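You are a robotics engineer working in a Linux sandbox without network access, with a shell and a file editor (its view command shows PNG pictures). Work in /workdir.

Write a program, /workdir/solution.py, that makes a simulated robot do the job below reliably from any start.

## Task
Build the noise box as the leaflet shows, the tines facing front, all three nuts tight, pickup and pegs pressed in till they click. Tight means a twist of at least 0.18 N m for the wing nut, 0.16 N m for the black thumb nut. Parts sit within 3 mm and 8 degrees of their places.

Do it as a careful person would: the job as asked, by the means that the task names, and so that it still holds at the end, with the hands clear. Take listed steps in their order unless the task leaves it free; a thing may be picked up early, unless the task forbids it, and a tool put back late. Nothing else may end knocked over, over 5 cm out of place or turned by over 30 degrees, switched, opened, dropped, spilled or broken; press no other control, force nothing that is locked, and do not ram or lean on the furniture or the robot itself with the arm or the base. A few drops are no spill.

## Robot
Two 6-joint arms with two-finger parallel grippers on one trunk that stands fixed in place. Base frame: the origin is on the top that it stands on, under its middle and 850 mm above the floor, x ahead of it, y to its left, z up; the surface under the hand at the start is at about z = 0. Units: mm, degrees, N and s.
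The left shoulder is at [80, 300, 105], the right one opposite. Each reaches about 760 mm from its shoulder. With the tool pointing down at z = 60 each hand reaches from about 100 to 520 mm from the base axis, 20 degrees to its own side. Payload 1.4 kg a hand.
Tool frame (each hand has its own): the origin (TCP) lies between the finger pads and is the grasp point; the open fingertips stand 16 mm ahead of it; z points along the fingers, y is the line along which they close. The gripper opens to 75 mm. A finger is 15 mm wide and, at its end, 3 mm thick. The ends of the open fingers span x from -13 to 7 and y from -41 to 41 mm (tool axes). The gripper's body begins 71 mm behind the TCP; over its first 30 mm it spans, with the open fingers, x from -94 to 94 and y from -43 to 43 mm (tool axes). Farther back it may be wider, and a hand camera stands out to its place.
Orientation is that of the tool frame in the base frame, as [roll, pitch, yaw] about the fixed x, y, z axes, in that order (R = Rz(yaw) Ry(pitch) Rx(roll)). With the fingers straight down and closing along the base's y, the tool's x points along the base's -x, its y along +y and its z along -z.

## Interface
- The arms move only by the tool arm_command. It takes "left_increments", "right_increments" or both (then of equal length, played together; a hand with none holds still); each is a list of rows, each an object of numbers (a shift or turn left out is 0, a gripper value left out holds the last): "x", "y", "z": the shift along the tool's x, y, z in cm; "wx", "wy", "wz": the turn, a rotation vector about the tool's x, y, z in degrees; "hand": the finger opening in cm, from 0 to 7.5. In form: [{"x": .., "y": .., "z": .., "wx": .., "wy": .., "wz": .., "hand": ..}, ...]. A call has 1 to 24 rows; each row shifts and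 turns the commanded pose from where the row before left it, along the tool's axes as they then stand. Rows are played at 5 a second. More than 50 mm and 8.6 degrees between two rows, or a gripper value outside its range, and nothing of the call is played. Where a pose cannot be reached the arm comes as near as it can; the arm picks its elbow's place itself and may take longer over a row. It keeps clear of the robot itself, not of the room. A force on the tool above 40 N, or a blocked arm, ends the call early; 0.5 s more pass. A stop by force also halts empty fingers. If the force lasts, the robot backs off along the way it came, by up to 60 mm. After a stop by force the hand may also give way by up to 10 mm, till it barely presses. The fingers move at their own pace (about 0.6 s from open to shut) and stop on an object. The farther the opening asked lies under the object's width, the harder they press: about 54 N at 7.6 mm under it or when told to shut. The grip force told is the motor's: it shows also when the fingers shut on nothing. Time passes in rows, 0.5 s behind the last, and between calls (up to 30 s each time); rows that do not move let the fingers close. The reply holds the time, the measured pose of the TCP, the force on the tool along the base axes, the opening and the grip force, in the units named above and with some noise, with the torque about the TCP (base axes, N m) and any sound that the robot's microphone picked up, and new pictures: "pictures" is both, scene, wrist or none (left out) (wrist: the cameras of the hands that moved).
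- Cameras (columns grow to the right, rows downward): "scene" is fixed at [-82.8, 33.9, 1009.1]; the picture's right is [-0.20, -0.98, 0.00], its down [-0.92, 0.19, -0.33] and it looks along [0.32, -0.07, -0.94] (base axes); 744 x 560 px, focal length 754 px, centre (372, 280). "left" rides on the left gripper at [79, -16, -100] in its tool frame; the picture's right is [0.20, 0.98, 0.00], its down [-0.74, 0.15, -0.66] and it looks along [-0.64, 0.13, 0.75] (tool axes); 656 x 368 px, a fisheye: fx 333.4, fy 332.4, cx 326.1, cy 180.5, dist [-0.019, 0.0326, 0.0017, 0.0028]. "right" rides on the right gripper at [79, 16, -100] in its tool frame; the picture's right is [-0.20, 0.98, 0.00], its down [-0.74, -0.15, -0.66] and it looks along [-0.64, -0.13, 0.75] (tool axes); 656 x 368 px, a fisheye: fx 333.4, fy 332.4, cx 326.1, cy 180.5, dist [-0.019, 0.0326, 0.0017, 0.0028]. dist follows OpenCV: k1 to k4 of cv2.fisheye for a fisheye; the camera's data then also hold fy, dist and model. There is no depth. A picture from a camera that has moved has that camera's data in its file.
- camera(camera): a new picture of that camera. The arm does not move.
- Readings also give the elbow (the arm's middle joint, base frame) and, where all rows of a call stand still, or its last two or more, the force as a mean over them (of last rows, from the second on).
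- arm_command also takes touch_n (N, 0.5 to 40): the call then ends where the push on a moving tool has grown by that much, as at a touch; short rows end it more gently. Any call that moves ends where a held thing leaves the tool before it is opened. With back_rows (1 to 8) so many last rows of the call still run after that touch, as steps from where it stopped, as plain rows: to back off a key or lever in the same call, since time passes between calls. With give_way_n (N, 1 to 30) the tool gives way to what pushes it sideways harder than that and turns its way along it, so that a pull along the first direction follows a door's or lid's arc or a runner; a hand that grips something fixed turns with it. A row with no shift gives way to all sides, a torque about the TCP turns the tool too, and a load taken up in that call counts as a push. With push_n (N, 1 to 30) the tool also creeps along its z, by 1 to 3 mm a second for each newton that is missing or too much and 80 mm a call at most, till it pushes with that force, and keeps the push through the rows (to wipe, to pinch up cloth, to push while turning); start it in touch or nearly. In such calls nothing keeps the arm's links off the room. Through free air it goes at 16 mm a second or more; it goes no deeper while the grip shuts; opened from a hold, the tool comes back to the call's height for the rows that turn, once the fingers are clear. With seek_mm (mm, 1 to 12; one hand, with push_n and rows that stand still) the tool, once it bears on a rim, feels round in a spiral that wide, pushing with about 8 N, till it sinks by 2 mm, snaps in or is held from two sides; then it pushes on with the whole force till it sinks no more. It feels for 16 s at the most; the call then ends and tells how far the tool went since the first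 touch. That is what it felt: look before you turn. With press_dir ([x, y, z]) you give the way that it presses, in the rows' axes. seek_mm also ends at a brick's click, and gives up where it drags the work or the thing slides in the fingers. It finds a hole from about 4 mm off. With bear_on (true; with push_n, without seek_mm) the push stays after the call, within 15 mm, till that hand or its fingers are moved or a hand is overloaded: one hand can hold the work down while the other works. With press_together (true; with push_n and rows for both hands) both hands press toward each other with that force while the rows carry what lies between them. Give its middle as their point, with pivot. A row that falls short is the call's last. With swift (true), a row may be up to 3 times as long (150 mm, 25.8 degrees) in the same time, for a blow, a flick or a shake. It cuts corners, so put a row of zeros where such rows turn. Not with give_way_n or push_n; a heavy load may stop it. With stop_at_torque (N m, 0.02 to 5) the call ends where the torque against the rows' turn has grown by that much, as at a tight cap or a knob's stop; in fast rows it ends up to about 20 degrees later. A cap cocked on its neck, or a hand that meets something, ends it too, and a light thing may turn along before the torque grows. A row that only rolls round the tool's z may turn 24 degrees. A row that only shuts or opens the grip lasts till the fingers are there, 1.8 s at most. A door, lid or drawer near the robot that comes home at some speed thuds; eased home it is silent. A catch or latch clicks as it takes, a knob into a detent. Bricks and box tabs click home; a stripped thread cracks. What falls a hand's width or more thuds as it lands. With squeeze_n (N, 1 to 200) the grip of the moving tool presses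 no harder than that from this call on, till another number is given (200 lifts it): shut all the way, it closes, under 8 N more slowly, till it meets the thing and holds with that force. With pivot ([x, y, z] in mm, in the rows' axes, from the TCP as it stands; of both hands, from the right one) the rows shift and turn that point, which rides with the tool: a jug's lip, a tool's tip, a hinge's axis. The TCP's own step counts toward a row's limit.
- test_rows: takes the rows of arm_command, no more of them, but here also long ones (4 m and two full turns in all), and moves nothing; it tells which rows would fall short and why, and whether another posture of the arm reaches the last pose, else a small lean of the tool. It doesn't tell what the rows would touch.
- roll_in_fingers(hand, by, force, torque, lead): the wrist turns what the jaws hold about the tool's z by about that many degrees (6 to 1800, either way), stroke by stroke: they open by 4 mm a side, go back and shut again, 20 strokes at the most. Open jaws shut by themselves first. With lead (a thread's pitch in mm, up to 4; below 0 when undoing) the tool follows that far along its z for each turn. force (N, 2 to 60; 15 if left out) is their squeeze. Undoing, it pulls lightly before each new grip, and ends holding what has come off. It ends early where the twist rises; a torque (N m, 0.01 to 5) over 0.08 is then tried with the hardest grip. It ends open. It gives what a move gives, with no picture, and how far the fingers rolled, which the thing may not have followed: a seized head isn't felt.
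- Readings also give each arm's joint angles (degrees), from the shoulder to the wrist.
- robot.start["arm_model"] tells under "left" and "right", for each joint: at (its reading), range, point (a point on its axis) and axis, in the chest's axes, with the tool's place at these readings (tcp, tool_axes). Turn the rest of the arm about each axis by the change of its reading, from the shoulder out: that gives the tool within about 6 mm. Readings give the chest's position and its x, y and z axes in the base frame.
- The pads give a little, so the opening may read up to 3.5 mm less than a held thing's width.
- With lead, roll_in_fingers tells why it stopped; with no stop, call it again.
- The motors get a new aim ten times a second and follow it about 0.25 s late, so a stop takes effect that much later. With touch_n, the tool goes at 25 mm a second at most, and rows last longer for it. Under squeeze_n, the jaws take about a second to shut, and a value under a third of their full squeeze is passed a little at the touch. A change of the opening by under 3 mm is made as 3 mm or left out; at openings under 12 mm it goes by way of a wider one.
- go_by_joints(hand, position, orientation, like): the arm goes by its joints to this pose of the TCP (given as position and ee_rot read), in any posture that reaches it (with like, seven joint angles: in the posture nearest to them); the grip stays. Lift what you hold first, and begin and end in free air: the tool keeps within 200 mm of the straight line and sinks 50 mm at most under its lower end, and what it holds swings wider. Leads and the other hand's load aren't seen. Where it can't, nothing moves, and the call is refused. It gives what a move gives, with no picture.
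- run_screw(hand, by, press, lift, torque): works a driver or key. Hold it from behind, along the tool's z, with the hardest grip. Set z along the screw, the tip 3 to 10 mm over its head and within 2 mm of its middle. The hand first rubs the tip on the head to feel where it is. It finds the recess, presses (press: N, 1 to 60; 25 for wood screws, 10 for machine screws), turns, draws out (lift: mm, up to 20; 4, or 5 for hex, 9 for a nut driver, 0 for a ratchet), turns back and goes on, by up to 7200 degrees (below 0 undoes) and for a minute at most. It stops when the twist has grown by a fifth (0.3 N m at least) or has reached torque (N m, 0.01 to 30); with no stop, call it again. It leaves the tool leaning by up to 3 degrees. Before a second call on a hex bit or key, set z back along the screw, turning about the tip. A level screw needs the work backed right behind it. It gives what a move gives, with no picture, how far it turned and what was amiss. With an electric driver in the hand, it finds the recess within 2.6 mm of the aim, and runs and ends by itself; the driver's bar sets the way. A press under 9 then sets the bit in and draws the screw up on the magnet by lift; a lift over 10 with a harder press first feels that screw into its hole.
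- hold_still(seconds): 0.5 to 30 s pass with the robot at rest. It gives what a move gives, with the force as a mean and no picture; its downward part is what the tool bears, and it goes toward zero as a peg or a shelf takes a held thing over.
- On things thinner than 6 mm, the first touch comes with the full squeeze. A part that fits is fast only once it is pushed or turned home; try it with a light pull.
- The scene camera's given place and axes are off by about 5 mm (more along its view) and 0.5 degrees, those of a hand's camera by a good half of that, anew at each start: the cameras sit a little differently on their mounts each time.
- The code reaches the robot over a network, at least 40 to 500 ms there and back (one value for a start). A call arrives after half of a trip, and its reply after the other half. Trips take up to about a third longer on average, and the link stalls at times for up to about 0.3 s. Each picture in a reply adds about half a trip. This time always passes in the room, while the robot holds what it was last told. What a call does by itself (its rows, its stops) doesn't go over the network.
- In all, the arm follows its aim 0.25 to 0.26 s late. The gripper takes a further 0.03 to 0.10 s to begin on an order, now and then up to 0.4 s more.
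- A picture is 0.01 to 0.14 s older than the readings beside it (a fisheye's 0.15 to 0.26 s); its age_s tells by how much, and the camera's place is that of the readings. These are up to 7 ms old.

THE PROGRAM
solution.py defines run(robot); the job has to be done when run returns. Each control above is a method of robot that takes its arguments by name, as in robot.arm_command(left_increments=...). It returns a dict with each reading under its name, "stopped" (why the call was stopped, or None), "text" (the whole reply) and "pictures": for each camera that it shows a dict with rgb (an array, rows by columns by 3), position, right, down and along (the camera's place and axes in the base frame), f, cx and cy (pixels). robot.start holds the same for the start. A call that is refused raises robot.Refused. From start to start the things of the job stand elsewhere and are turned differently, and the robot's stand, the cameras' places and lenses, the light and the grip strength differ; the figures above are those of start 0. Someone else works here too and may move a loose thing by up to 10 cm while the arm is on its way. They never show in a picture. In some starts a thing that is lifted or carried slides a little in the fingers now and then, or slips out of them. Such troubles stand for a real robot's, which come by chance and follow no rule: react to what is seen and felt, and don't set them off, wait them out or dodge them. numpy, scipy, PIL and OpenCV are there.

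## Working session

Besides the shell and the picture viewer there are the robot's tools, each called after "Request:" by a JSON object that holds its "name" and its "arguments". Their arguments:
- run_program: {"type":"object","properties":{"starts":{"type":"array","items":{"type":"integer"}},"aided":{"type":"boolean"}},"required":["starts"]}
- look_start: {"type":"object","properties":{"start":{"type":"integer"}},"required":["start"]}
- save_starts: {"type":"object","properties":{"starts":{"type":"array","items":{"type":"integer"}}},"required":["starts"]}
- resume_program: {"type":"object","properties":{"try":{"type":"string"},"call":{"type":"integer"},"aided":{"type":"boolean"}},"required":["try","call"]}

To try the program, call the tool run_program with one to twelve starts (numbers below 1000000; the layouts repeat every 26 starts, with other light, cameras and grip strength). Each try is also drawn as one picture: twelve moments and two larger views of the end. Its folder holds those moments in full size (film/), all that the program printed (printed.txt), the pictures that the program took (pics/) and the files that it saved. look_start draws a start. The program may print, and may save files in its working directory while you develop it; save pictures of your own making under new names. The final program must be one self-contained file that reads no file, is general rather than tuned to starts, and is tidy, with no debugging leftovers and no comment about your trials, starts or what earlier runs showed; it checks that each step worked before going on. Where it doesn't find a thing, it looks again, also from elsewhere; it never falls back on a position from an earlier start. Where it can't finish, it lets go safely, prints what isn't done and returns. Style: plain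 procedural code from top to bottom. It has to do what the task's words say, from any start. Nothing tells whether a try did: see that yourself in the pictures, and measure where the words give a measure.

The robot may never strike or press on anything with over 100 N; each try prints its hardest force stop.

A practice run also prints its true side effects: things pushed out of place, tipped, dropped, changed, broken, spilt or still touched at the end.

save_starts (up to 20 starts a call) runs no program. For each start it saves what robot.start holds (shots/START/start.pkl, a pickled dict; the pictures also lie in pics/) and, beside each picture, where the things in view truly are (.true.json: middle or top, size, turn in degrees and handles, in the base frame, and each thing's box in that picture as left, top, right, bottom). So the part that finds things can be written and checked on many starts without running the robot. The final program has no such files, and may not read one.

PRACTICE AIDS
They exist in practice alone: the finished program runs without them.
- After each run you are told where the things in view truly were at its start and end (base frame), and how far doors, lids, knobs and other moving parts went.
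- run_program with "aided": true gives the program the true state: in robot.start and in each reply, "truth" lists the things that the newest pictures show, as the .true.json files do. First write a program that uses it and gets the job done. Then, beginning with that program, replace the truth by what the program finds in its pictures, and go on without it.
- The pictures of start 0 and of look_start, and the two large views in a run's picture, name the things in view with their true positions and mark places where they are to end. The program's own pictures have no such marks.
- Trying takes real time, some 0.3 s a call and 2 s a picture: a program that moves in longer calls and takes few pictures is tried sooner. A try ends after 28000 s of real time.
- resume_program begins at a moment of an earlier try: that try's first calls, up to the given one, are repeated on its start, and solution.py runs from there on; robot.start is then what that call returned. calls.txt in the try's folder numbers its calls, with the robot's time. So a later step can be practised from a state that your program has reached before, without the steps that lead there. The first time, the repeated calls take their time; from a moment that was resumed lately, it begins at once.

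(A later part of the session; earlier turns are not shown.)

```bash
cd /workdir; cat src/j_steps.py src/k_run.py
```

```text
# ---------------------------------------------------------------- looking around

LOOKOUTS = ((400, -290, 0), (200, -290, 0), (400, -90, 0), (100, -130, 0), (420, 100, 0), (250, 230, 0), (100, 120, 0))


def need(done, complaint):
    if not done:
        raise RuntimeError(complaint)


def park(hand):
    if np.abs(arms[hand]['q'] - PARKED).max() > 5:
        need(travel(hand, PARKED), f'the {hand} arm found no way to its rest')


def make_room(hand):
    park('left' if hand == 'right' else 'right')
    resume(hand)


def look_toward(target, eyes):
    """A picture of a point from a free hand, with a new eye that is added to the list. None if there is no such view."""
    for hand in sorted(SIDE, key=lambda hand: -SIDE[hand] * target[1]):
        if not arms[hand]['load']:
            make_room(hand)
            if travel(hand, viewpoint(hand, np.array(target, float), eyes)):
                set_fingers(hand, 75)
                picture = snap(hand)
                if 'box' in layout():
                    picture['box seen'] = see_box(picture)
                eyes.append(true_camera(hand)[:3, 3])
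                return picture
    return None


def calibrate(hand):
    """Shows the fingers and the box to a hand's camera from several places."""
    side, seen = SIDE[hand], 0
    for x, y, z, turn in ((-40, 30, 170, 0), (-90, 0, 150, 45), (-10, 50, 130, -45), (-70, 40, 115, 0)):
        tips = place(landmark('box'), (x * side, y, z))
        if travel(hand, raised(hand, tool_pose(tips, azimuth_of(hand, tips) + turn * side, 0), 0)):
            for opening in () if seen else (50, 75):
                set_fingers(hand, opening)
                see_fingers(snap(hand))
            picture = snap(hand)
            seen += bool(see(picture, 'box'))
            if seen > 1:
                notice(picture)
    need(seen > 1, f'the {hand} camera does not find the box')
    park(hand)


def search_box():
    eyes = []
    for count in range(4):
        picture = look_toward((250, 0, BOX_TOP), eyes) if count else snap('scene')
        if picture and find_box(picture):
            return
    need(False, 'the box is not found')


def crossing(eyes, points):
    """The point nearest to the lines of sight from some eyes to some points, and by how much they miss it."""
    across = [np.eye(3) - np.outer(line, line) / (line @ line) for line in np.subtract(points, eyes)]
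    point = np.linalg.solve(sum(across), sum(A @ eye for A, eye in zip(across, eyes)))
    return point, max(length(A @ (point - eye)) for A, eye in zip(across, eyes))


def agreed(name, *sightings):
    """The pose on which two sightings (eye, pose, merit) of a part agree; None if they do not, or come from one side."""
    eyes, poses, _ = zip(*sorted(sightings, key=lambda sighting: -sighting[2]))
    if length(eyes[0] - eyes[1]) < 70:
        return None
    if name in SOCKETS and lies(poses[0]):
        ends = np.array([(0, 0, 17), (0, 0, PEG_LENGTHS[name] - 8)])
        (foot, a), (head, b) = (crossing(eyes, [place(T, end) for T in poses]) for end in ends)
        x, y, z = head - foot
        T = pose(rz(np.degrees(np.arctan2(y, x))) @ ry(np.degrees(np.arctan2(np.hypot(x, y), z))), foot) @ shift(*-ends[0])
        return T if max(a, b) < 7 and abs(length(head - foot) - length(ends[1] - ends[0])) < 12 else None
    middles = [place(T, SHAPES[name]['solids'][0].mean(0)) for T in poses]
    point, apart = crossing(eyes, middles)
    off = point - middles[0]
    return shift(*off * (length(off) > 8)) @ poses[0] if apart < 7 and -3 < point[2] < 140 else None


def glance(target, eyes):
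    """A picture of a point, of which note is taken, or else one of the whole table."""
    if target is None:
        for hand in SIDE:
            park(hand)
        return snap('scene')
    picture = look_toward(target, eyes)
    if picture:
        notice(picture)
    return picture


def search(name):
    """Looks for a thing: where it was last, where a picture hints at it, and all over the table.

    A part that has fallen over or shows badly is found once two views agree on it."""
    if name in (*things, *lost) and name in SEATS:
        fallen.add(name)
    name = 'stand' if name in racked else name
    if name in things:
        lost[name] = things.pop(name)
    last = [tuple(lost[name][:2, 3]) + (10,)] if name in lost else []
    eyes, hints, sightings, best = {}, [], [], (np.inf, None)
    for enough in (2.1, 1.6, 1.2):
        targets = [*last, *last, None, *LOOKOUTS]
        while targets and -best[0] < enough:
            target = targets.pop(0)
            picture = glance(target, eyes.setdefault(target, []))
            if name in things:
                return
            T, worth = best_sighting(picture, name) if picture else (None, 0)
            if worth > (0.6 if target else 0):
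                sighting = camera_pose(picture)[:3, 3], T, worth
                if all(length(T[:3, 3] - hint) > 30 for hint in hints):
                    hints.append(T[:3, 3])
                    eyes[tuple(T[:3, 3])] = [sighting[0]]
                    targets[:0] = [tuple(T[:3, 3])] * (3 if worth > 1 else 1)
                if target and name in SEATS:
                    pairs = [(-worth - other[2], agreed(name, other, sighting)) for other in sightings]
                    best = cheapest([best, *(pair for pair in pairs if pair[1] is not None)])
                    sightings.append(sighting)
        if -best[0] >= enough:
            session['blind'] |= enough < 2
            return note_part(name, best[1])
    need(False, f'the {name} is not found')


def survey():
    """Finds everything, and learns where the hands truly are."""
    picture = developed(session['robot'].start['pictures']['scene'], 'scene')
    find_leaflet(picture)
    box_seen = find_box(picture)
    for hand in SIDE:
        resume(hand)
        back_off(hand)
        park(hand)
    if not box_seen:
        search_box()
    box_as_given = landmark('box')
    for hand in SIDE:
        calibrate(hand)
    if box_seen:
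        session['scene'] = landmark('box') @ inverse(box_as_given) @ session['scene']
    for name in loose_things():
        if name not in things:
            search(name)


# ---------------------------------------------------------------- taking a part

# Tolerances of the tool's pose (base axes), and how little a held part shifts between two pictures (tool axes).
ROUGH = np.array([3, 3, 6, 3, 3, 5])
GRASP = np.array([0.8, 0.8, 0.8, 1.3, 1.3, 1.6])
FINE = np.array([0.4, 0.4, 1.0, 1.2, 1.2, 1.2])
STEADY = np.array([0.2, 0.1, 0.1, 0.2, 0.4, 0.2])


def back_off(hand):
    follow(hand, [raised(hand, true_tool(hand), 15), raised(hand, true_tool(hand), 45)], 80)


def look_at_part(picture, name):
    """Measures the part that is the landmark. A peg that fits badly as it is believed to stand may lean in its hole."""
    before = copy.deepcopy(belief)
    seen = see(picture, name) or 0
    if name in SOCKETS and seen < (0.75 if 'peg' in name else 0.45) and not lies(things[name]):
        upright = dict(belief)
        belief.update(before)
        set_landmark('part', landmark('part'), (6, 6, 0.5, 4, 4, 0.01))
        leaning = see(picture, name) or 0
        if leaning < seen + 0.15:
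            belief.update(upright)
        seen = max(seen, leaning)
    things[name] = landmark('part')
    return seen


def hover_over(name):
    """Brings the best hand over a part, following it if it has been moved; gives the plan for its grip."""
    for _ in range(6):
        plan = name in things and plan_grip(name)
        if not plan:
            search(name)
            plan = plan_grip(name)
        need(plan, f'there is no room to take the {name}')
        hand, expected = plan['hand'], things[name]
        make_room(hand)
        session['trying'] = hand, expected @ plan['grip']
        set_fingers(hand, plan['opening'])
        height = max(head_room(name, plan['grip']) + 22, 55)
        need(travel(hand, raised(hand, expected @ plan['grip'], height)), f'there is no way to the {name}')
        picture = snap(hand)
        see_box(picture)
        notice(picture)
        moved = gap(expected, things[name])
        if length(moved[:3]) < 12 and length(moved[3:]) < 12:
            if plan['kind'] == 'blind':
                return plan
            lean = (3 if name in SOCKETS else 1) if lies(expected) else 0.01
            set_landmark('part', things[name], (3, 3, 2 if on_axis(name, expected) else max(lean, 0.5), lean, lean,
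                                                3 if name in PERIODS or lies(expected) else 0.01))
            if not look_at_part(picture, name):
                session['tried'].append(session.pop('trying'))
                search(name)
            elif not lies(expected) or size_of(gap(expected @ plan['grip'], things[name] @ plan['grip']) / ROUGH) < 1.5:
                return plan
    need(False, f'the {name} is not seen clearly')


def take(name):
    """Shuts the fingers on a part; gives the hand."""
    plan = hover_over(name)
    hand, grip, blind = plan['hand'], plan['grip'], plan['kind'] == 'blind'

    def look():
        picture = snap(hand)
        see_box(picture)
        return blind or look_at_part(picture, name)
    above = shift(0, 0, head_room(name, grip))
    need(follow(hand, [joints_for(hand, above @ things[name] @ grip)], 80), f'the way to the {name} is blocked')
    need(look(), f'the {name} is no longer in its place')
    settle(hand, above @ things[name] @ grip, ROUGH, TIPS[:3, 3], 4)
    need(glide(hand, shift(0, 0, 2) @ things[name] @ grip), f'the way to the {name} is blocked')
    for _ in range(3):
        look()
        if size_of(miss(hand, things[name] @ grip, TIPS[:3, 3]) / GRASP) < 1.3:
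            break
        settle(hand, things[name] @ grip, GRASP, TIPS[:3, 3], 6)
    need(size_of(miss(hand, things[name] @ grip, TIPS[:3, 3]) / GRASP) < 3, f'the fingers do not get round the {name}')
    need(abs(set_fingers(hand, 0) + 1.2 - plan['width']) < 3 or blind and holds(hand), f'the fingers missed the {name}')
    session['blind'] = False
    picture = snap(hand)
    see_box(picture)
    origin = things.pop(name)
    offset = untwist(inverse(true_tool(hand) @ TIPS) @ origin @ grip @ TIPS) * (1, 0, 1, 0, 1, 0)
    arms[hand]['load'] = {'name': name, 'pose': TIPS @ twist(offset) @ inverse(grip @ TIPS), 'turn': 0, 'share': 0,
                          'origin': origin, 'fits': plan['kind'] == 'fit'}
    racked.discard(name)
    lost.pop(name, None)
    see_load(picture, (0.7, 0.3, 0.3, 0.5, 1, 0.5))
    return hand


def holds(hand):
    return arms[hand]['opening'] > 2


def look_at_load(hand):
    name = arms[hand]['load']['name']
    need(holds(hand), f'the {name} has slipped out')
    picture = snap(hand)
    box_seen = see_box(picture)
    need(see_load(picture, STEADY), f'the {name} is not seen in the fingers')
    return box_seen


def lift(hand):
    """Raises the held part clear of the ground, or of its bolt, unless it is so already."""
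    load = arms[hand]['load']
    name, T = load['name'], true_tool(hand) @ load['pose']
    height = entry_height(name) + 11 - off_seat(hand)[1] if on_axis(name, T) else load['origin'][2, 3] + 24 - T[2, 3]
    if height > 6:
        need(glide(hand, shift(0, 0, height) @ true_tool(hand))
             or holds(hand) and follow(hand, [raised(hand, true_tool(hand), height)], 60), f'the {name} cannot be lifted')


def set_aside(hand):
    """Sets the held part down in the open, or failing that where it was taken."""
    load = arms[hand]['load']
    name = load['name']
    lift(hand)
    see_load(snap(hand), (0.5, 0.1, 0.5, 0.2, 1, 0.2))
    places = plan_release(hand), load['origin'] @ inverse(load['pose'])
    T = next((T for T in places if T is not None and holds(hand) and travel(hand, raised(hand, T, 35))), None)
    need(T is not None, f'the {name} cannot be set down')
    see_box(snap(hand))
    glide(hand, shift(0, 0, 10) @ T)
    settle(hand, shift(0, 0, 8) @ T, (4, 4, 1.5, 2, 2, 4), TIPS[:3, 3], 5)
    dip(hand, 10)
    lost[name], arms[hand]['load'] = true_tool(hand) @ load['pose'], None
    set_fingers(hand, min(arms[hand]['opening'] + 15, 75))
    glide(hand, shift(0, 0, 3) @ true_tool(hand) @ shift(0, 0, -20))
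    back_off(hand)


def fetch(name):
    """Takes a part so that it can be fitted, and gives the hand. A fallen part may have to be set right first."""
    for _ in range(5):
        hand = take(name)
        if arms[hand]['load']['fits']:
            return hand
        set_aside(hand)
    need(False, f'the {name} does not come upright')


# ---------------------------------------------------------------- fitting a part

def tool_over_seat(hand, height):
    load = arms[hand]['load']
    return seat_pose(load['name'], height) @ pose(rz(load['turn'])) @ inverse(load['pose'])


def load_in_box(hand):
    return inverse(landmark('box')) @ true_tool(hand) @ arms[hand]['load']['pose']


def off_seat(hand):
    """How far the held part is beside its seat, and how far over it."""
    name = arms[hand]['load']['name']
    hole = (0, 0, CROWNS.get(name, 0))
    offset = place(load_in_box(hand), hole) - hole - SEATS[name]
    return length(offset[:2]), offset[2]


def look_at_seat(hand):
    need(look_at_load(hand), 'the box is not seen')


def line_up(hand, entry, height, slack, aside):
    """Holds the part that high over its entry, where a dip will bring it onto it."""
    load = arms[hand]['load']
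    tolerance = slack * FINE * (1, 1, 1, 1, 1, 0.6 if load['name'] in ('bridge', 'comb') else 4)
    for count in range(5):
        q = joints_for(hand, tool_over_seat(hand, entry - 1.5) @ shift(*aside, 0))
        need(q is not None, f'the place of the {load["name"]} is out of reach')
        T, hole = true_tool(hand, q - shoulder_step(hand, q, height + 1.5)), place(load['pose'], (0, 0, CROWNS.get(load['name'], 0)))
        if size_of(miss(hand, T, hole) / tolerance) < 1.2 + 0.1 * count:
            return
        settle(hand, T, tolerance, hole, 8)
        look_at_seat(hand)


def is_threaded(hand):
    """Whether the held part is on its bolt or in its hole."""
    name, (beside, over) = arms[hand]['load']['name'], off_seat(hand)
    slack, depth = (2.2, 2) if 'nut' in name else (4.5, 5 if name in SOCKETS else 3.5)
    return name in clicked or beside < slack and -5 < over < entry_height(name) - CROWNS.get(name, 0) - depth


def press(hand, force, lean=0):
    """Pushes the held part toward its seat, leaning it by that much about the line along which the fingers close."""
    foot = arms[hand]['load']['pose'][:3, 3]
    bear_down(hand, tool_over_seat(hand, 0) @ pose(ry(lean), foot) @ shift(*-foot), foot, force)
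    need(holds(hand), f'the {arms[hand]["load"]["name"]} has slipped out')
    picture = snap(hand)
    box_may_slide(0.5)
    see_box(picture)
    see_load(picture, STEADY)


def feel_height(hand, height):
    """Corrects the held part's distance from the camera, which pictures tell badly, by the height at which it has landed."""
    load, (beside, over) = arms[hand]['load'], off_seat(hand)
    if beside < 6 and abs(over - height) < 5:
        sight = load['pose'][:3, 3] - camera_seat(hand)[:3, 3]
        load['pose'] = shift(*(0.8 * sight * (height - over) / (true_tool(hand)[2, :3] @ sight))) @ load['pose']


def probe(hand, entry, aside):
    """Lowers the held part on its entry, that far aside, as far as it goes."""
    line_up(hand, entry, 7, 3, aside)
    line_up(hand, entry, 4, 1, aside)
    dip(hand, off_seat(hand)[1] - entry + 10)
    box_may_slide(0.3)
    look_at_seat(hand)


def draw_back(hand, entry):
    dip(hand, off_seat(hand)[1] - entry - 7)
    look_at_seat(hand)


def thread_on(hand):
    """Brings the held part onto its bolt or into its hole. A nut first feels for the bolt's tip with its rim."""
    load, turn = arms[hand]['load'], plan_turn(hand)
    name, crown = load['name'], CROWNS.get(load['name'], 0)
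    need(turn is not None, f'the {name} cannot be fitted as it is held')
    load['turn'], entry = turn, entry_height(name) - crown
    session['trying'] = hand, tool_over_seat(hand, 0)
    need(travel(hand, raised(hand, tool_over_seat(hand, entry + crown + 12), 0)), f'the {name} did not get to its place')
    look_at_seat(hand)
    if crown:
        glide(hand, tool_over_seat(hand, entry + 10), 30)
        look_at_seat(hand)
    if 'nut' in name:
        probe(hand, entry, (0, 4.3))
        feel_height(hand, entry - 1)
        draw_back(hand, entry)
    for aside in ((0, 0), (0, 0), (0, 0), (1.3, 0), (-1.3, 0), (0, 0.8), (0, -0.8)):
        probe(hand, entry, aside)
        if name in SOCKETS and not is_threaded(hand) and off_seat(hand)[0] < 2.5:
            press(hand, 9)
        if is_threaded(hand):
            return
        if 'nut' not in name:
            feel_height(hand, entry - 1)
        draw_back(hand, entry)
    need(False, f'the {name} does not go on')


def let_go(hand, opening):
    name = arms[hand]['load']['name']
    mounted[name] = shift(*SEATS[name]) if name in clicked else upright_on_seat(name, load_in_box(hand))
    arms[hand]['load'] = None
    set_fingers(hand, opening)


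def look_at_mounted(hand, name, height, turn):
    picture = snap(hand)
    box_may_slide(0.5)
    see_box(picture)
    return see_mounted(picture, name, height, turn if name in PERIODS else 0)


def is_down(name):
    return mounted[name][2, 3] < SEATS[name][2] + 3.5


def press_home(hand):
    """Pushes the held part down till it clicks: harder and harder, and rocking it in case it is wedged."""
    name = arms[hand]['load']['name']
    for force, lean in ((12, 0), (20, 0), (26, 0), (26, 4), (26, -4), (32, 0), (26, 8), (26, -8), (37, 0)):
        if name not in clicked:
            beside, over = off_seat(hand)
            need(beside < 5 and over > -5, f'the {name} has left its hole')
            press(hand, force, lean)
    need(name in clicked, f'the {name} does not click')


def set_down(hand):
    """Lowers the held part along its bolt or into its hole, and leaves it on its seat."""
    name = arms[hand]['load']['name']
    if name in PRESSED:
        press_home(hand)
    for depth in () if name in PRESSED else (3, 7, 12):
        glide(hand, tool_over_seat(hand, -depth), 30)
        box_may_slide(1)
        look_at_seat(hand)
        if off_seat(hand)[1] < 2:
            break
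    let_go(hand, min(GRIPS[name][1] + 12, 75))
    back_off(hand)
    need(look_at_mounted(hand, name, 5, 3), f'the {name} is not seen on its seat')
    need(is_down(name), f'the {name} is not down on its seat')


# ---------------------------------------------------------------- screwing a nut down

def swing(hand, T, name, angles, rise=0):
    """Joint angles for the tool at pose T, turned about a nut's bolt by each angle, as far as the arm gets."""
    axis, path = seat_pose(name), []
    for angle in angles:
        q = joints_for(hand, axis @ pose(rz(angle), (0, 0, rise)) @ inverse(axis) @ T)
        if q is None or abs(q[5]) > 110 or (path and abs(q[5] - path[-1][5]) > 30):
            break
        path.append(q)
    return path


def twist_of(hand):
    return session['reply'][hand + '_wrist_torque'][2]


def turn_nut(hand, name):
    """Turns the gripped nut as far as the wrist goes, or till it is tight. Gives the angle and whether it is tight."""
    start, tight = true_tool(hand), False
    if not (follow(hand, swing(hand, start, name, range(-6, -200, -6), -6), 200, stop_at_torque=0.12) and twist_of(hand) < 0.2):
        for q in swing(hand, true_tool(hand), name, range(-6, -200, -6), -8):
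            play(hand, [q + REST] * 3)
            tight = twist_of(hand) > (0.42 if 'wing' in name else 0.34)
            if tight or not holds(hand):
                break
    return (yaw_of(start) - yaw_of(true_tool(hand)) + 30) % 360 - 30, tight


def nut_grip(name, heading):
    return landmark('box') @ mounted[name] @ tool_pose(GRIPS[name][0], heading, 0)


def nut_opening(name):
    return 48 if 'wing' in name else 40


def grip_nut_anew(hand, name):
    """Takes the nut with the hand and from the side that leave the longest stroke; gives that hand."""
    _, side, heading = max((len(swing(side, nut_grip(name, heading), name, range(0, -200, -10))) + 3 * (side == hand), side, heading)
                           for side in SIDE for heading in ((0, 180) if 'wing' in name else range(0, 360, 20)))
    back = swing(side, nut_grip(name, heading), name, range(0, -200, -10), 8)
    need(back, f'the {name} is out of reach')
    apart = [np.abs(q - arms[side]['q']).max() for q in back]
    if min(apart) < 25:
        follow(side, back[np.argmin(apart)::-1] + swing(side, nut_grip(name, heading), name, [0], 2), 200)
    else:
        back_off(hand)
        make_room(side)
        set_fingers(side, nut_opening(name))
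        need(travel(side, raised(side, nut_grip(name, heading), 30)), f'there is no way to the {name}')
        look_at_mounted(side, name, 2, 12)
        glide(side, shift(0, 0, 3) @ nut_grip(name, heading))
    need(look_at_mounted(side, name, 2, 12) or look_at_mounted(side, name, 6, 90), f'the {name} is not seen on its bolt')
    settle(side, nut_grip(name, heading), (1, 1, 1, 1.5, 1.5, 4), TIPS[:3, 3], 6)
    need(abs(set_fingers(side, 0) + 1.2 - GRIPS[name][1]) < 3, f'the fingers missed the {name}')
    return side


def start_nut(hand):
    """Gives the held nut its first turn on the bolt, and leaves it there."""
    name = arms[hand]['load']['name']
    turn_nut(hand, name)
    let_go(hand, nut_opening(name))


def screw_down(hand, name):
    """Screws a nut down on its bolt, stroke by stroke, till it is tight."""
    for _ in range(2 * int(entry_height(name)) + 12):
        hand = grip_nut_anew(hand, name)
        angle, tight = turn_nut(hand, name)
        set_fingers(hand, nut_opening(name))
        mounted[name] = mounted[name] @ pose(rz(-angle), (0, 0, -angle / 360))
        if tight:
            back_off(hand)
            need(look_at_mounted(hand, name, 2, 40), f'the {name} is not seen on its seat')
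            need(is_down(name), f'the {name} binds before it is down')
            return
    need(False, f'the {name} does not get tight')


# ---------------------------------------------------------------- the job

ATTEMPTS = 8
TROUBLES = (RuntimeError, ValueError, LookupError)


def check_seat(name):
    """Looks whether a part that is in no hand is on its seat, and if so, how far down."""
    mounted.setdefault(name, shift(*SEATS[name]))
    eyes = []
    for _ in range(2):
        picture = look_toward(seat_pose(name)[:3, 3], eyes)
        if picture and picture['box seen'] and see_mounted(picture, name, 8, 90 if 'wing' in name else 0):
            if not ('nut' in name or name in clicked or (name not in PRESSED and is_down(name))):
                things[name] = landmark('box') @ mounted.pop(name)
            return
    if name not in clicked:
        lost.setdefault(name, landmark('box') @ mounted.pop(name))


def mount(name):
    """Puts a part in its place, from whatever state an earlier attempt has left."""
    hand = next((hand for hand in SIDE if arms[hand]['load']), None)
    if hand is None and name not in things:
        check_seat(name)
    if name not in mounted:
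        if hand is None or not is_threaded(hand):
            hand = hand or fetch(name)
            lift(hand)
            look_at_load(hand)
            thread_on(hand)
        (start_nut if 'nut' in name else set_down)(hand)
    need(name in mounted, f'the {name} is not on its seat')
    if 'nut' in name:
        screw_down(hand or 'right', name)


def recover(name, count):
    """Brings the hands into the open after a failed step; a part that is still held is let go at every other count."""
    if 'trying' in session:
        session['tried'].append(session.pop('trying'))
    if name in fallen and name in things:
        lost[name] = things.pop(name)
    for hand, arm in arms.items():
        resume(hand)
        if arm['load'] and not holds(hand):
            lost[arm['load']['name']] = true_tool(hand) @ arm['load']['pose']
            arm['load'] = None
        if arm['load'] and count % 2 == 0 and is_threaded(hand):
            let_go(hand, arm['opening'] + 12)
        if arm['load'] and (count % (4 if name in SOCKETS else 2) == 0 or not arm['load']['fits']):
            set_aside(hand)
        if not arm['load'] and np.abs(arm['q'] - PARKED).max() > 5:
            set_fingers(hand, max(arm['opening'], GRIPS[name][1] + 12 if name in GRIPS else 75))
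            back_off(hand)
            travel(hand, PARKED)


def attempt(name):
    """Does a step, with several attempts; tells whether it is done."""
    session['tried'] = []
    for count in range(ATTEMPTS):
        session['blind'] = name in fallen and count in (3, 6)
        try:
            if count:
                recover(name, count)
            survey() if name == 'survey' else mount(name)
            return True
        except (*TROUBLES, session['robot'].Refused) as trouble:
            print(f'{name}: {trouble}')
    withdraw(name)
    return False


def withdraw(name):
    """Puts down what is still held and brings both hands to rest."""
    for _ in range(3):
        try:
            return recover(name, 0)
        except (*TROUBLES, session['robot'].Refused) as trouble:
            print(f'{name}: {trouble}')


def run(robot):
    begin(robot)
    steps = ['survey', *SEATS]
    for name in [*steps, *SOCKETS]:
        if name in steps and attempt(name):
            steps.remove(name)
        elif name in steps and name not in SOCKETS:
            break
    withdraw('end')
    print('Not done: ' + ', '.join(steps) if steps else 'The noise box is built.')
```

```bash
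cd /workdir; cat src/g_planning.py
```

```text
# ---------------------------------------------------------------- planning

PARKED = np.array([0.0, -25, 80, 75, 90, 0])


def tool_pose(tips, heading, tilt):
    """The pose with the fingertips at a point, the camera facing one way and the fingers leaning that way."""
    return shift(0, 0, abs(tilt) / 10) @ pose(rz(heading) @ ry(180 - tilt), tips) @ inverse(TIPS)


def azimuth_of(hand, point):
    return np.degrees(np.arctan2(point[1] - 300 * SIDE[hand], point[0] - 60))


def hand_balls(hand, opening):
    """Balls (x, y, z, radius) in the tool's frame that cover the fingers, the gripper's body and the camera."""
    balls = []
    for z in np.linspace(16, -68, 15):
        thickness = np.interp(-z, (-16, 11, 55), (3, 7.4, 26))
        back = np.interp(-z, (-16, 6, 71), (-5, -24, -85))
        balls += [(x, side * (opening / 2 + y), z, 0) for x in np.linspace(back, 7.4, int((7.4 - back) / 7) + 2)
                  for y in (0, thickness) for side in (1, -1)]
    balls += [(x, y, -86, 16) for x in range(-80, 0, 17) for y in range(-40, 41, 20)]
    balls += [(-99, y, -67, 3) for y in range(-40, 41, 10)]
    balls += [(-44, 0, z, 40) for z in (-115, -150, -185)] + [(x, -12 * SIDE[hand], -128, 24) for x in (10, 35, 60)]
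    return np.array(balls + [(84, -18 * SIDE[hand], -105, 18)], float)


def place_balls(T, balls):
    return np.c_[place(T, balls[:, :3]), balls[:, 3]]


def load_balls(name, T):
    points = SHAPES[name]['points']
    points = place(T, points[SHAPES[name]['rank'] < 120 / len(points)])
    return np.c_[points, np.zeros(len(points))]


def arm_balls(links):
    """Balls along the upper arm (the first six), the forearm and the wrist."""
    joints = links[1:5, :3, 3]
    points = np.vstack([np.linspace(a, b, count) for a, b, count in zip(joints, joints[1:], (6, 7, 2))])
    return np.c_[points, np.repeat([38.0, 45.0], (6, 9))]


def base_balls(hand, links):
    """Balls that cover an arm's foot and shoulder, with the margin that the robot keeps from them."""
    foot = np.array([(0, 0, 50, 45), (12, 75, 39, 34), (12, -75, 39, 34), (5, 86, -2, 32), (5, -86, -2, 32)])
    return np.vstack([foot + (60, 300 * SIDE[hand], 0, 0), np.r_[place(links[0], (23, 0, 102)), 43],
                      np.r_[place(links[1], (0, 0, 40)), 43]])


def obstacles(hand, name=None, tips=None):
    """What an arm has to keep off: solids as (planes, lowest corner, highest corner), the other arm's balls, and floors.

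    Leaves out a part. Floors are the solids that lie lower than the fingertips, if those are given."""
    solids, floors = [], []
    for shape, T in [(SHAPES[other], T) for other, T in layout().items() if other != name] + [(ROOM, np.eye(4))]:
        for corners, planes in zip(shape['solids'], shape['planes']):
            corners, planes = place(T, corners), planes @ inverse(T)
            if tips is not None and corners[:, 2].max() <= tips[2]:
                floors.append((planes, corners.min(0), corners.max(0)))
            elif tips is None or not hidden([planes], tips, tips[None] - (0, 0, 9), 1):
                solids.append((planes, corners.min(0), corners.max(0)))
    other = 'left' if hand == 'right' else 'right'
    links = link_poses(other, arms[other]['q'] if tips is None else PARKED)
    body = place_balls(links[6], hand_balls(other, 75)[::-3] + (0, 0, 0, 8))
    return solids, np.vstack([arm_balls(links), base_balls(other, links), body]) + (0, 0, 0, 15), floors


def room_between(mine, theirs):
    return (cdist(mine[:, :3], theirs[:, :3]) - mine[:, 3:] - theirs[:, 3]).min()


def own_room(hand, q, balls):
    """The room between balls on the tool and the arm's own foot, shoulder and upper arm."""
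    links = link_poses(hand, q)
    return room_between(place_balls(links[6], balls), np.vstack([arm_balls(links)[:6], base_balls(hand, links)]))


def room_to(solids, balls, most):
    """The least room between some solids and some balls."""
    centres, radii, room = balls[:, :3], balls[:, 3], most
    low, high = (centres - radii[:, None]).min(0) - most, (centres + radii[:, None]).max(0) + most
    for planes, first, last in solids:
        if (first < high).all() and (last > low).all():
            outside = length(np.maximum(np.maximum(first - centres, centres - last), 0)) - radii
            near = outside < room
            if near.any():
                beyond = (centres[near] @ planes[:, :3].T + planes[:, 3]).max(1) - radii[near]
                room = min(room, np.where(beyond < 0, beyond, np.maximum(beyond, outside[near])).min())
    return room


def clearance(hand, q, balls, around, most=40.0):
    """The least room between the obstacles and the arm at readings q, with these balls on its tool."""
    every = np.vstack([place_balls(true_tool(hand, q), balls), arm_balls(link_poses(hand, q))[2:]])
    return room_to(around[0], every, min(most, room_between(every, around[1]), own_room(hand, q, balls)))


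def off_floors(T, balls, floors):
    """The room between the floors and the tool at T, less a margin for all but the fingertips."""
    return room_to(floors, place_balls(T, np.c_[balls[:, :3], balls[:, 3] + np.clip(-balls[:, 2] / 15, 0, 5)]), 100)


def raised(hand, T, height):
    """Joint angles for the tool that much over pose T, leaning and moved outward as far as reach and room need."""
    turn, balls, choices = rz(azimuth_of(hand, T[:3, 3])), carried_balls(hand), []
    for outward in (0, 0.3, 0.6, 0.9):
        leaning = (joints_for(hand, pose(turn @ ry(-lean) @ turn.T @ T[:3, :3], T[:3, 3] + turn @ (outward * height, 0, height)))
                   for lean in range(0, 61, 4))
        choices += itertools.islice((q for q in leaning if q is not None), 1)
        if not choices or own_room(hand, choices[-1], balls) > 12:
            break
    if not choices:
        q = joints_for(hand, T)
        return None if q is None else q - shoulder_step(hand, q, height)
    return max(choices, key=lambda q: own_room(hand, q, balls))


def carried_balls(hand):
    load = arms[hand]['load']
    balls = hand_balls(hand, arms[hand]['opening'])
    return np.vstack([balls, load_balls(load['name'], load['pose'])]) if load else balls


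def route(hand, goal):
    """The corners of a roomy and short way to the joint angles of the goal; None if there is none."""
    start, balls, around = arms[hand]['q'], carried_balls(hand), obstacles(hand)
    at_start, at_goal = (clearance(hand, q, balls, around) for q in (start, goal))
    if at_goal < -2:
        return None
    least, loaded = min(at_start, at_goal, 12) - 3, bool(arms[hand]['load'])
    leave, arrive = ([q] + [raised(hand, true_tool(hand, q), height) for height in (35, 80, 140)] for q in (start, goal))
    drawn_in = [np.r_[q[0], PARKED[1:5], q[5]] for q in (start, goal)]
    nodes = [q for q in leave + drawn_in + arrive[::-1] if q is not None]
    best = [(0.0, [])]
    for k, end in enumerate(nodes[1:], 1):
        choices = []
        for (cost, corners), begin_at in zip(best, nodes[:k]):
            if corners is None:
                continue
            span = 5 * np.abs(end - begin_at).max()
            steps = np.linspace(begin_at, end, int(span / 22) + 2)
            cost += span + 20
            for q in steps[1:]:
                if cost >= cheapest(choices)[0]:
                    break
                height = place(true_tool(hand, q), balls[:, :3])[:, 2].min()
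                room = clearance(hand, q, balls, around)
                risk = 0.006 * (40 - room) ** 2 + 50 * max(least - room, 0) + 0.01 * max(height - 120, 0) * loaded
                near_end = min(np.abs(q - start).max(), np.abs(q - goal).max()) < 10
                cost += np.inf if room < min(least if near_end else max(least, 0), 5) else risk * span / (len(steps) - 1)
            choices.append((cost, corners + [end]))
        best.append(cheapest(choices))
    return best[-1][1]


def travel(hand, goal):
    return goal is not None and follow(hand, route(hand, goal))


def site_cost(hand, T, balls, around, rise, roll=0):
    """How awkward it is to come straight down on pose T from that much over it."""
    if off_floors(T, balls, around[2]) < 0.5:
        return np.inf
    path = [joints_for(hand, shift(0, 0, height) @ T) for height in (-4, 0, rise / 2, rise)]
    if any(q is None for q in path):
        return np.inf
    spare = np.minimum(JOINT_HIGH - path, path - JOINT_LOW).min() - 3
    room = min(clearance(hand, q, balls, around, 20) for q in path[1:])
    if room < 1:
        return np.inf
    far = max(length(T[:2, 3] - (60, 300 * SIDE[hand])) - 380, 0)
    stretch = max(68 - path[-1][2], 0)
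    return (150 / room + 60 / (spare + 0.5) ** 2 + ((path[0][5] - roll * SIDE[hand]) / 60) ** 2 + far / 40
            + (stretch / 10) ** 2 + 20 * times_tried(hand, T))


def seat_pose(name, height=0):
    return landmark('box') @ shift(*SEATS[name]) @ shift(0, 0, height)


def entry_height(name):
    """How high over its seat a part is when it meets its bolt or hole."""
    x, y, z = SEATS[name]
    return {STUDS[0][1]: STUD_TIP, POST[1]: POST_TIP}.get(y, 0) - z


def times_tried(hand, T):
    """How often the present step has come to nothing with the tool near this pose."""
    return sum(side == hand and (length(gap(T, other).reshape(2, 3)) < (30, 20)).all() for side, other in session['tried'])


def lies(T):
    return T[2, 2] < 0.85


def grip_on(name, heading, tilt):
    """The tool's pose in an upright part's frame."""
    return tool_pose(GRIPS[name][0], heading, tilt)


def box_in_view(hand, T, opening):
    """How many points of the box's edges a hand's camera would see with the tool at T."""
    lens, seat = session['robot'].start['pictures'][hand], inverse(camera_seat(hand))
    box = seat @ inverse(T) @ landmark('box')
    blockers = [(gripper_shape(opening), seat)] + [(SHAPES[name], box @ X) for name, X in mounted.items() if 'bell' in name]
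    return len(outline(lens, SHAPES['box'], box, blockers)['points'])


def head_room(name, grip):
    """How far over a grip the fingertips pass clear of the part."""
    T = things[name]
    return max(place(T, SHAPES[name]['points'])[:, 2].max() - (T @ grip @ TIPS)[2, 3] + 8, 22)


def seat_cost(hand, name, grip, around):
    """How awkward it is to fit a part that is held so, and how poor the camera's view is then."""
    T, width, entry = seat_pose(name) @ grip, GRIPS[name][1], entry_height(name)
    cost = site_cost(hand, T, hand_balls(hand, width + 10), around, entry + 12, 90 if 'nut' in name else 0)
    if cost < np.inf:
        cost += 1000 / max(min(box_in_view(hand, shift(0, 0, height) @ T, width) for height in (0, entry + 12)) - 140, 0.1)
        eye, foot = (T @ camera_seat(hand))[:3, 3], seat_pose(name, 16)[:3, 3]
        cost += 30 * (name in SOCKETS and hidden([solid[0] for solid in around[0]], eye, foot[None], 2)[0])
    return cost


def cheapest(choices):
    """The cheapest of some (cost, choice) pairs."""
    return min([(np.inf, None), *choices], key=lambda choice: choice[0])


def grip_plan(hand, width, opening, grip, kind):
    """How a part is taken: the grip is the tool's pose in its frame; the kind is 'fit', 'move' or 'blind'."""
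    return {'hand': hand, 'width': width, 'opening': min(opening, 75), 'grip': grip, 'kind': kind}


def plan_grip(name):
    """The best way to take a part; None if there is none."""
    movable, plan = name not in racked and not on_axis(name, things[name]), None
    if not (movable and session['blind']):
        plan = plan_rescue(name) if lies(things[name]) else plan_upright(name, 15 if name in racked and 'peg' in name else 22)[1]
    return plan or (plan_seizure(name) if movable else None)


def plan_upright(name, spare):
    """The cost and the plan for taking an upright part and fitting it.

    The fingers open by the spare more than the part is wide, or by less where room is short."""
    (tips, width), anyhow, best = GRIPS[name], range(0, 360, 15), (np.inf, None)
    headings = (0, 180) if name in PERIODS else anyhow
    for hand in SIDE:
        at_pick, at_seat = (obstacles(hand, name, place(T, tips)) for T in (things[name], seat_pose(name)))
        wide = hand_balls(hand, min(width + spare, 75))
        rise = max(head_room(name, grip_on(name, 0, 0)) + 3, (entry_height(name) + 12) * on_axis(name, things[name]))
        for tilt in (0, 8, -8, 16, -16, 24, -24, 32, -32, 40):
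            cost = 500 / spare + (tilt / 8) ** 2 * (2 if name in SOCKETS and tilt < -10 else 0.7)
            if cost + 15 > best[0]:
                continue
            picks = {h: site_cost(hand, things[name] @ grip_on(name, h, tilt), wide, at_pick, rise) for h in headings}
            if min(picks.values()) == np.inf:
                continue
            seats = {h: seat_cost(hand, name, grip_on(name, h, tilt), at_seat)
                     for h in (headings if name in ('bridge', 'comb') else anyhow)}
            best = cheapest([best] + [(cost + picks[h] + (seats[h] if name == 'comb' else min(seats.values())),
                                       grip_plan(hand, width, width + spare, grip_on(name, h, tilt), 'fit')) for h in picks])
    return cheapest([best, plan_upright(name, spare / 2)]) if best[0] > 90 + 500 / spare and spare > 8 else best


def slant_of(name, axis, direction):
    """The angle between a part's axis and a direction."""
    along = axis @ direction
    return np.degrees(np.arccos(np.clip(abs(along) if name in REVERSIBLE else along, -1, 1)))


def grip_on_fallen(waist, heading, tilt):
    return tool_pose(waist + rz(heading) @ (tilt / 12, 0, -4), heading, tilt)


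def slanted_seat_cost(hand, name, grip):
    around = obstacles(hand, name, place(seat_pose(name) @ grip, TIPS[:3, 3]))
    return min(seat_cost(hand, name, pose(rz(turn)) @ grip, around) for turn in range(0, 360, 15))


def plan_rescue(name):
    """The plan for a fallen part. It is taken aslant, so that the hand can turn it upright.

    A peg cannot stand, and goes straight into its socket; where it cannot be taken so, it is first moved into the open."""
    T, choices = things[name], []
    across = T[:3, ACROSS[name]] if name in ACROSS else np.cross(T[:3, 2], (0, 0, 1))
    headings = np.degrees(np.arctan2(across[1], across[0])) + (np.array([90, 270]) if length(across) > 0.3 else np.arange(0, 360, 30))
    for hand, (x, z, width) in itertools.product(SIDE, WAISTS[name]):
        waist = place(T, (x, 0, z))
        around = obstacles(hand, name, waist - (0, 0, 4))
        for spare, heading, tilt in itertools.product((18, 8), headings, range(-51, 52, 6)):
            tool = grip_on_fallen(waist, heading, tilt)
            plan = grip_plan(hand, width, width + spare, inverse(T) @ tool, 'move')
            cost = site_cost(hand, tool, hand_balls(hand, plan['opening']), around, 30) + 200 / spare
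            slant = slant_of(name, T[:3, 2], -tool[:3, 2])
            if cost < np.inf and name in SOCKETS and z > 25 and 40 < slant < 67:
                choices.append((cost + slanted_seat_cost(hand, name, plan['grip']), dict(plan, kind='fit')))
            overhang = x * plan['grip'][0, 2] if name == 'comb' else abs(x) / 5
            choices.append((cost + overhang + (tilt / 12) ** 2 + (60 if name in SOCKETS else 2 * max(slant, 42)), plan))
    return cheapest(choices)[1]


def plan_seizure(name):
    """The plan for a part that shows badly or has no room for a proper grip: any side will do to move it into the open."""
    T, best = things[name], (np.inf, None)
    for hand, (x, z, _) in itertools.product(SIDE, WAISTS[name]):
        waist = place(T, (x, 0, z))
        around = obstacles(hand, name, waist - (0, 0, 4))
        for heading in range(0, 360, 20):
            points = (place(T, SHAPES[name]['points']) - waist) @ rz(heading)
            strip = points[np.abs(points[:, 0]) < 7]
            middle, width = strip[:, 1].max() - np.ptp(strip[:, 1]) / 2, np.ptp(strip[:, 1])
            for spare, roll, tilt, aside in itertools.product((26, 12), (0, 20, -20), (0, 18, -18, 36, -36), (0, 3.5)):
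                cost = width + 400 / spare + abs(roll) + (tilt / 12) ** 2 + 2 * aside
                if width + spare / 2 < 72 and cost + 10 < best[0]:
                    height = strip[:, 2].min() + 2.5 + (width + spare + 6) / 2 * abs(rx(roll)[1, 2])
                    tool = tool_pose(waist + rz(heading) @ (aside, middle, height), heading, tilt) @ TIPS @ pose(rx(roll)) @ inverse(TIPS)
                    plan = grip_plan(hand, width, width + spare, inverse(T) @ tool, 'blind')
                    best = cheapest([best, (cost + site_cost(hand, tool, hand_balls(hand, plan['opening']), around, 30), plan)])
    return best[1]


def slanted_grips(name):
    """Hands and grips by which a part that lies level can be brought upright, each with what it costs at a peg's socket."""
    level, grips = pose(ry(90)), []
    for hand, (heading, tilt) in itertools.product(SIDE, ((0, -33), (180, 33))):
        grip = inverse(level) @ grip_on_fallen(place(level, (0, 0, WAISTS[name][0][1])), heading, tilt)
        grips.append((hand, grip, slanted_seat_cost(hand, name, grip) if name in SOCKETS else 0))
    return grips


def open_spots(hand, name):
    """The roomiest points of the table within easy reach of a hand."""
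    solids = [solid for solid in obstacles(hand, name)[0] if solid[2][2] > 1]
    spots = [np.array((x, y, 0.0)) for x, y in itertools.product(range(120, 480, 35), range(-350, 300, 35))]
    return sorted(spots, key=lambda spot: abs(length(spot[:2] - (60, 300 * SIDE[hand])) - 320) / 6
                  - room_to(solids, np.r_[spot + (0, 0, 8), 0][None], 70))[:30]


def release_attitudes(hand, balls, floors):
    """Poses of the tool that leave the held part on the table, a peg level and another part upright, and what they miss by.

    An upturned bell tips over only from well beyond its edge, and is let go from a little higher for that."""
    load, attitudes = arms[hand]['load'], []
    name = load['name']
    for tilt in range(-80, 81, 2):
        T = pose(ry(180) @ rx(0.6 * tilt) if name == 'bridge' and abs(load['pose'][1, 2]) > 0.7 else ry(180 - tilt))
        points = place(T @ load['pose'], SHAPES[name]['points'])
        T = shift(*-points.mean(0)[:2], 0.5 - points[:, 2].min()) @ T
        drop = max(100 - off_floors(shift(300, 0, 99) @ T, balls, floors), 0)
        slant = slant_of(name, (T @ load['pose'])[:3, 2], (0, 0, 1))
        amiss = abs(slant - 90) if name in SOCKETS else slant
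        attitudes.append((amiss + abs(tilt) / 20 + drop * (0.2 if name in CROWNS and slant > 57 else 3), shift(0, 0, drop) @ T))
    return sorted(attitudes, key=lambda attitude: attitude[0])[:12:3]


def plan_release(hand):
    """The tool's pose for setting the held part down in the open, so that it is easily taken again."""
    load, best = arms[hand]['load'], (np.inf, None)
    name, balls = load['name'], hand_balls(hand, min(arms[hand]['opening'] + 15, 75))
    spots, grips = open_spots(hand, name), slanted_grips(name) if name not in ACROSS else []
    around = {side: obstacles(side, name, spots[0] + (0, 0, 1)) for side in SIDE}
    solids, _, floors = around[hand]
    for (amiss, attitude), spot, heading in itertools.product(release_attitudes(hand, balls, floors), spots, range(0, 360, 30)):
        T = pose(rz(heading), spot) @ attitude
        X, cost = T @ load['pose'], 2 * amiss
        if cost + 12 < best[0]:
            cost += site_cost(hand, T, balls, around[hand], 40) + 300 / max(room_to(solids, load_balls(name, X), 60), 0.1)
            cost += abs(wrap(yaw_of(X) - yaw_of(landmark('box')), PERIODS.get(name, 1))) / 10
            if cost < best[0] and grips and slant_of(name, X[:3, 2], (0, 0, 1)) > 66:
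                level = pose(rz(yaw_of(X @ pose(ry(-90)))) @ ry(90), (*X[:2, 3], 8))
                cost += min([120] + [later + site_cost(side, level @ grip, hand_balls(side, 34), around[side], 30)
                                     for side, grip, later in grips if later < 120])
            best = cheapest([best, (cost, T)])
    return best[1]


def plan_turn(hand):
    """How the held part is best turned on its seat; None if it cannot be fitted as it is held."""
    load = arms[hand]['load']
    name, grip = load['name'], inverse(load['pose'])
    around = obstacles(hand, name, place(seat_pose(name) @ grip, TIPS[:3, 3]))
    turns = {'bridge': (0, 180), 'comb': (0,)}.get(name, range(0, 360, 15))
    cost, turn = min((seat_cost(hand, name, pose(rz(turn)) @ grip, around), turn) for turn in turns)
    return turn if cost < np.inf else None


def viewpoint(hand, target, eyes):
    """Joint angles from which a hand's camera has a free view of a point: handy ones, away from these earlier eyes."""
    balls, around, best = hand_balls(hand, 75), obstacles(hand), (np.inf, None)
    for heading, tilt, distance in itertools.product(range(0, 360, 30), (-30, -15, 0, 15, 30), (220, 280, 340)):
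        R = rz(heading) @ ry(180 - tilt)
        T = pose(R, target - R @ place(camera_seat(hand), np.array([0, -0.25, 0.97]) * distance))
        q, eye = joints_for(hand, T) if T[2, 3] > 90 else None, (T @ camera_seat(hand))[:3, 3]
        if q is not None and abs(q[5]) < 105:
            apart = min([length(np.cross(eye - target, other - target)) / length(other - target) / distance for other in eyes], default=0)
            cost = abs(tilt) / 15 + abs(q[5]) / 60 + abs(distance - 260) / 50 - 8 * min(apart, 0.7)
            if cost < best[0] and clearance(hand, q, balls, around) > 20 and not hidden(
                    [solid[0] for solid in around[0]], eye, (target + 0.15 * (eye - target))[None], 0):
                best = cost, q
    return best[1]
```

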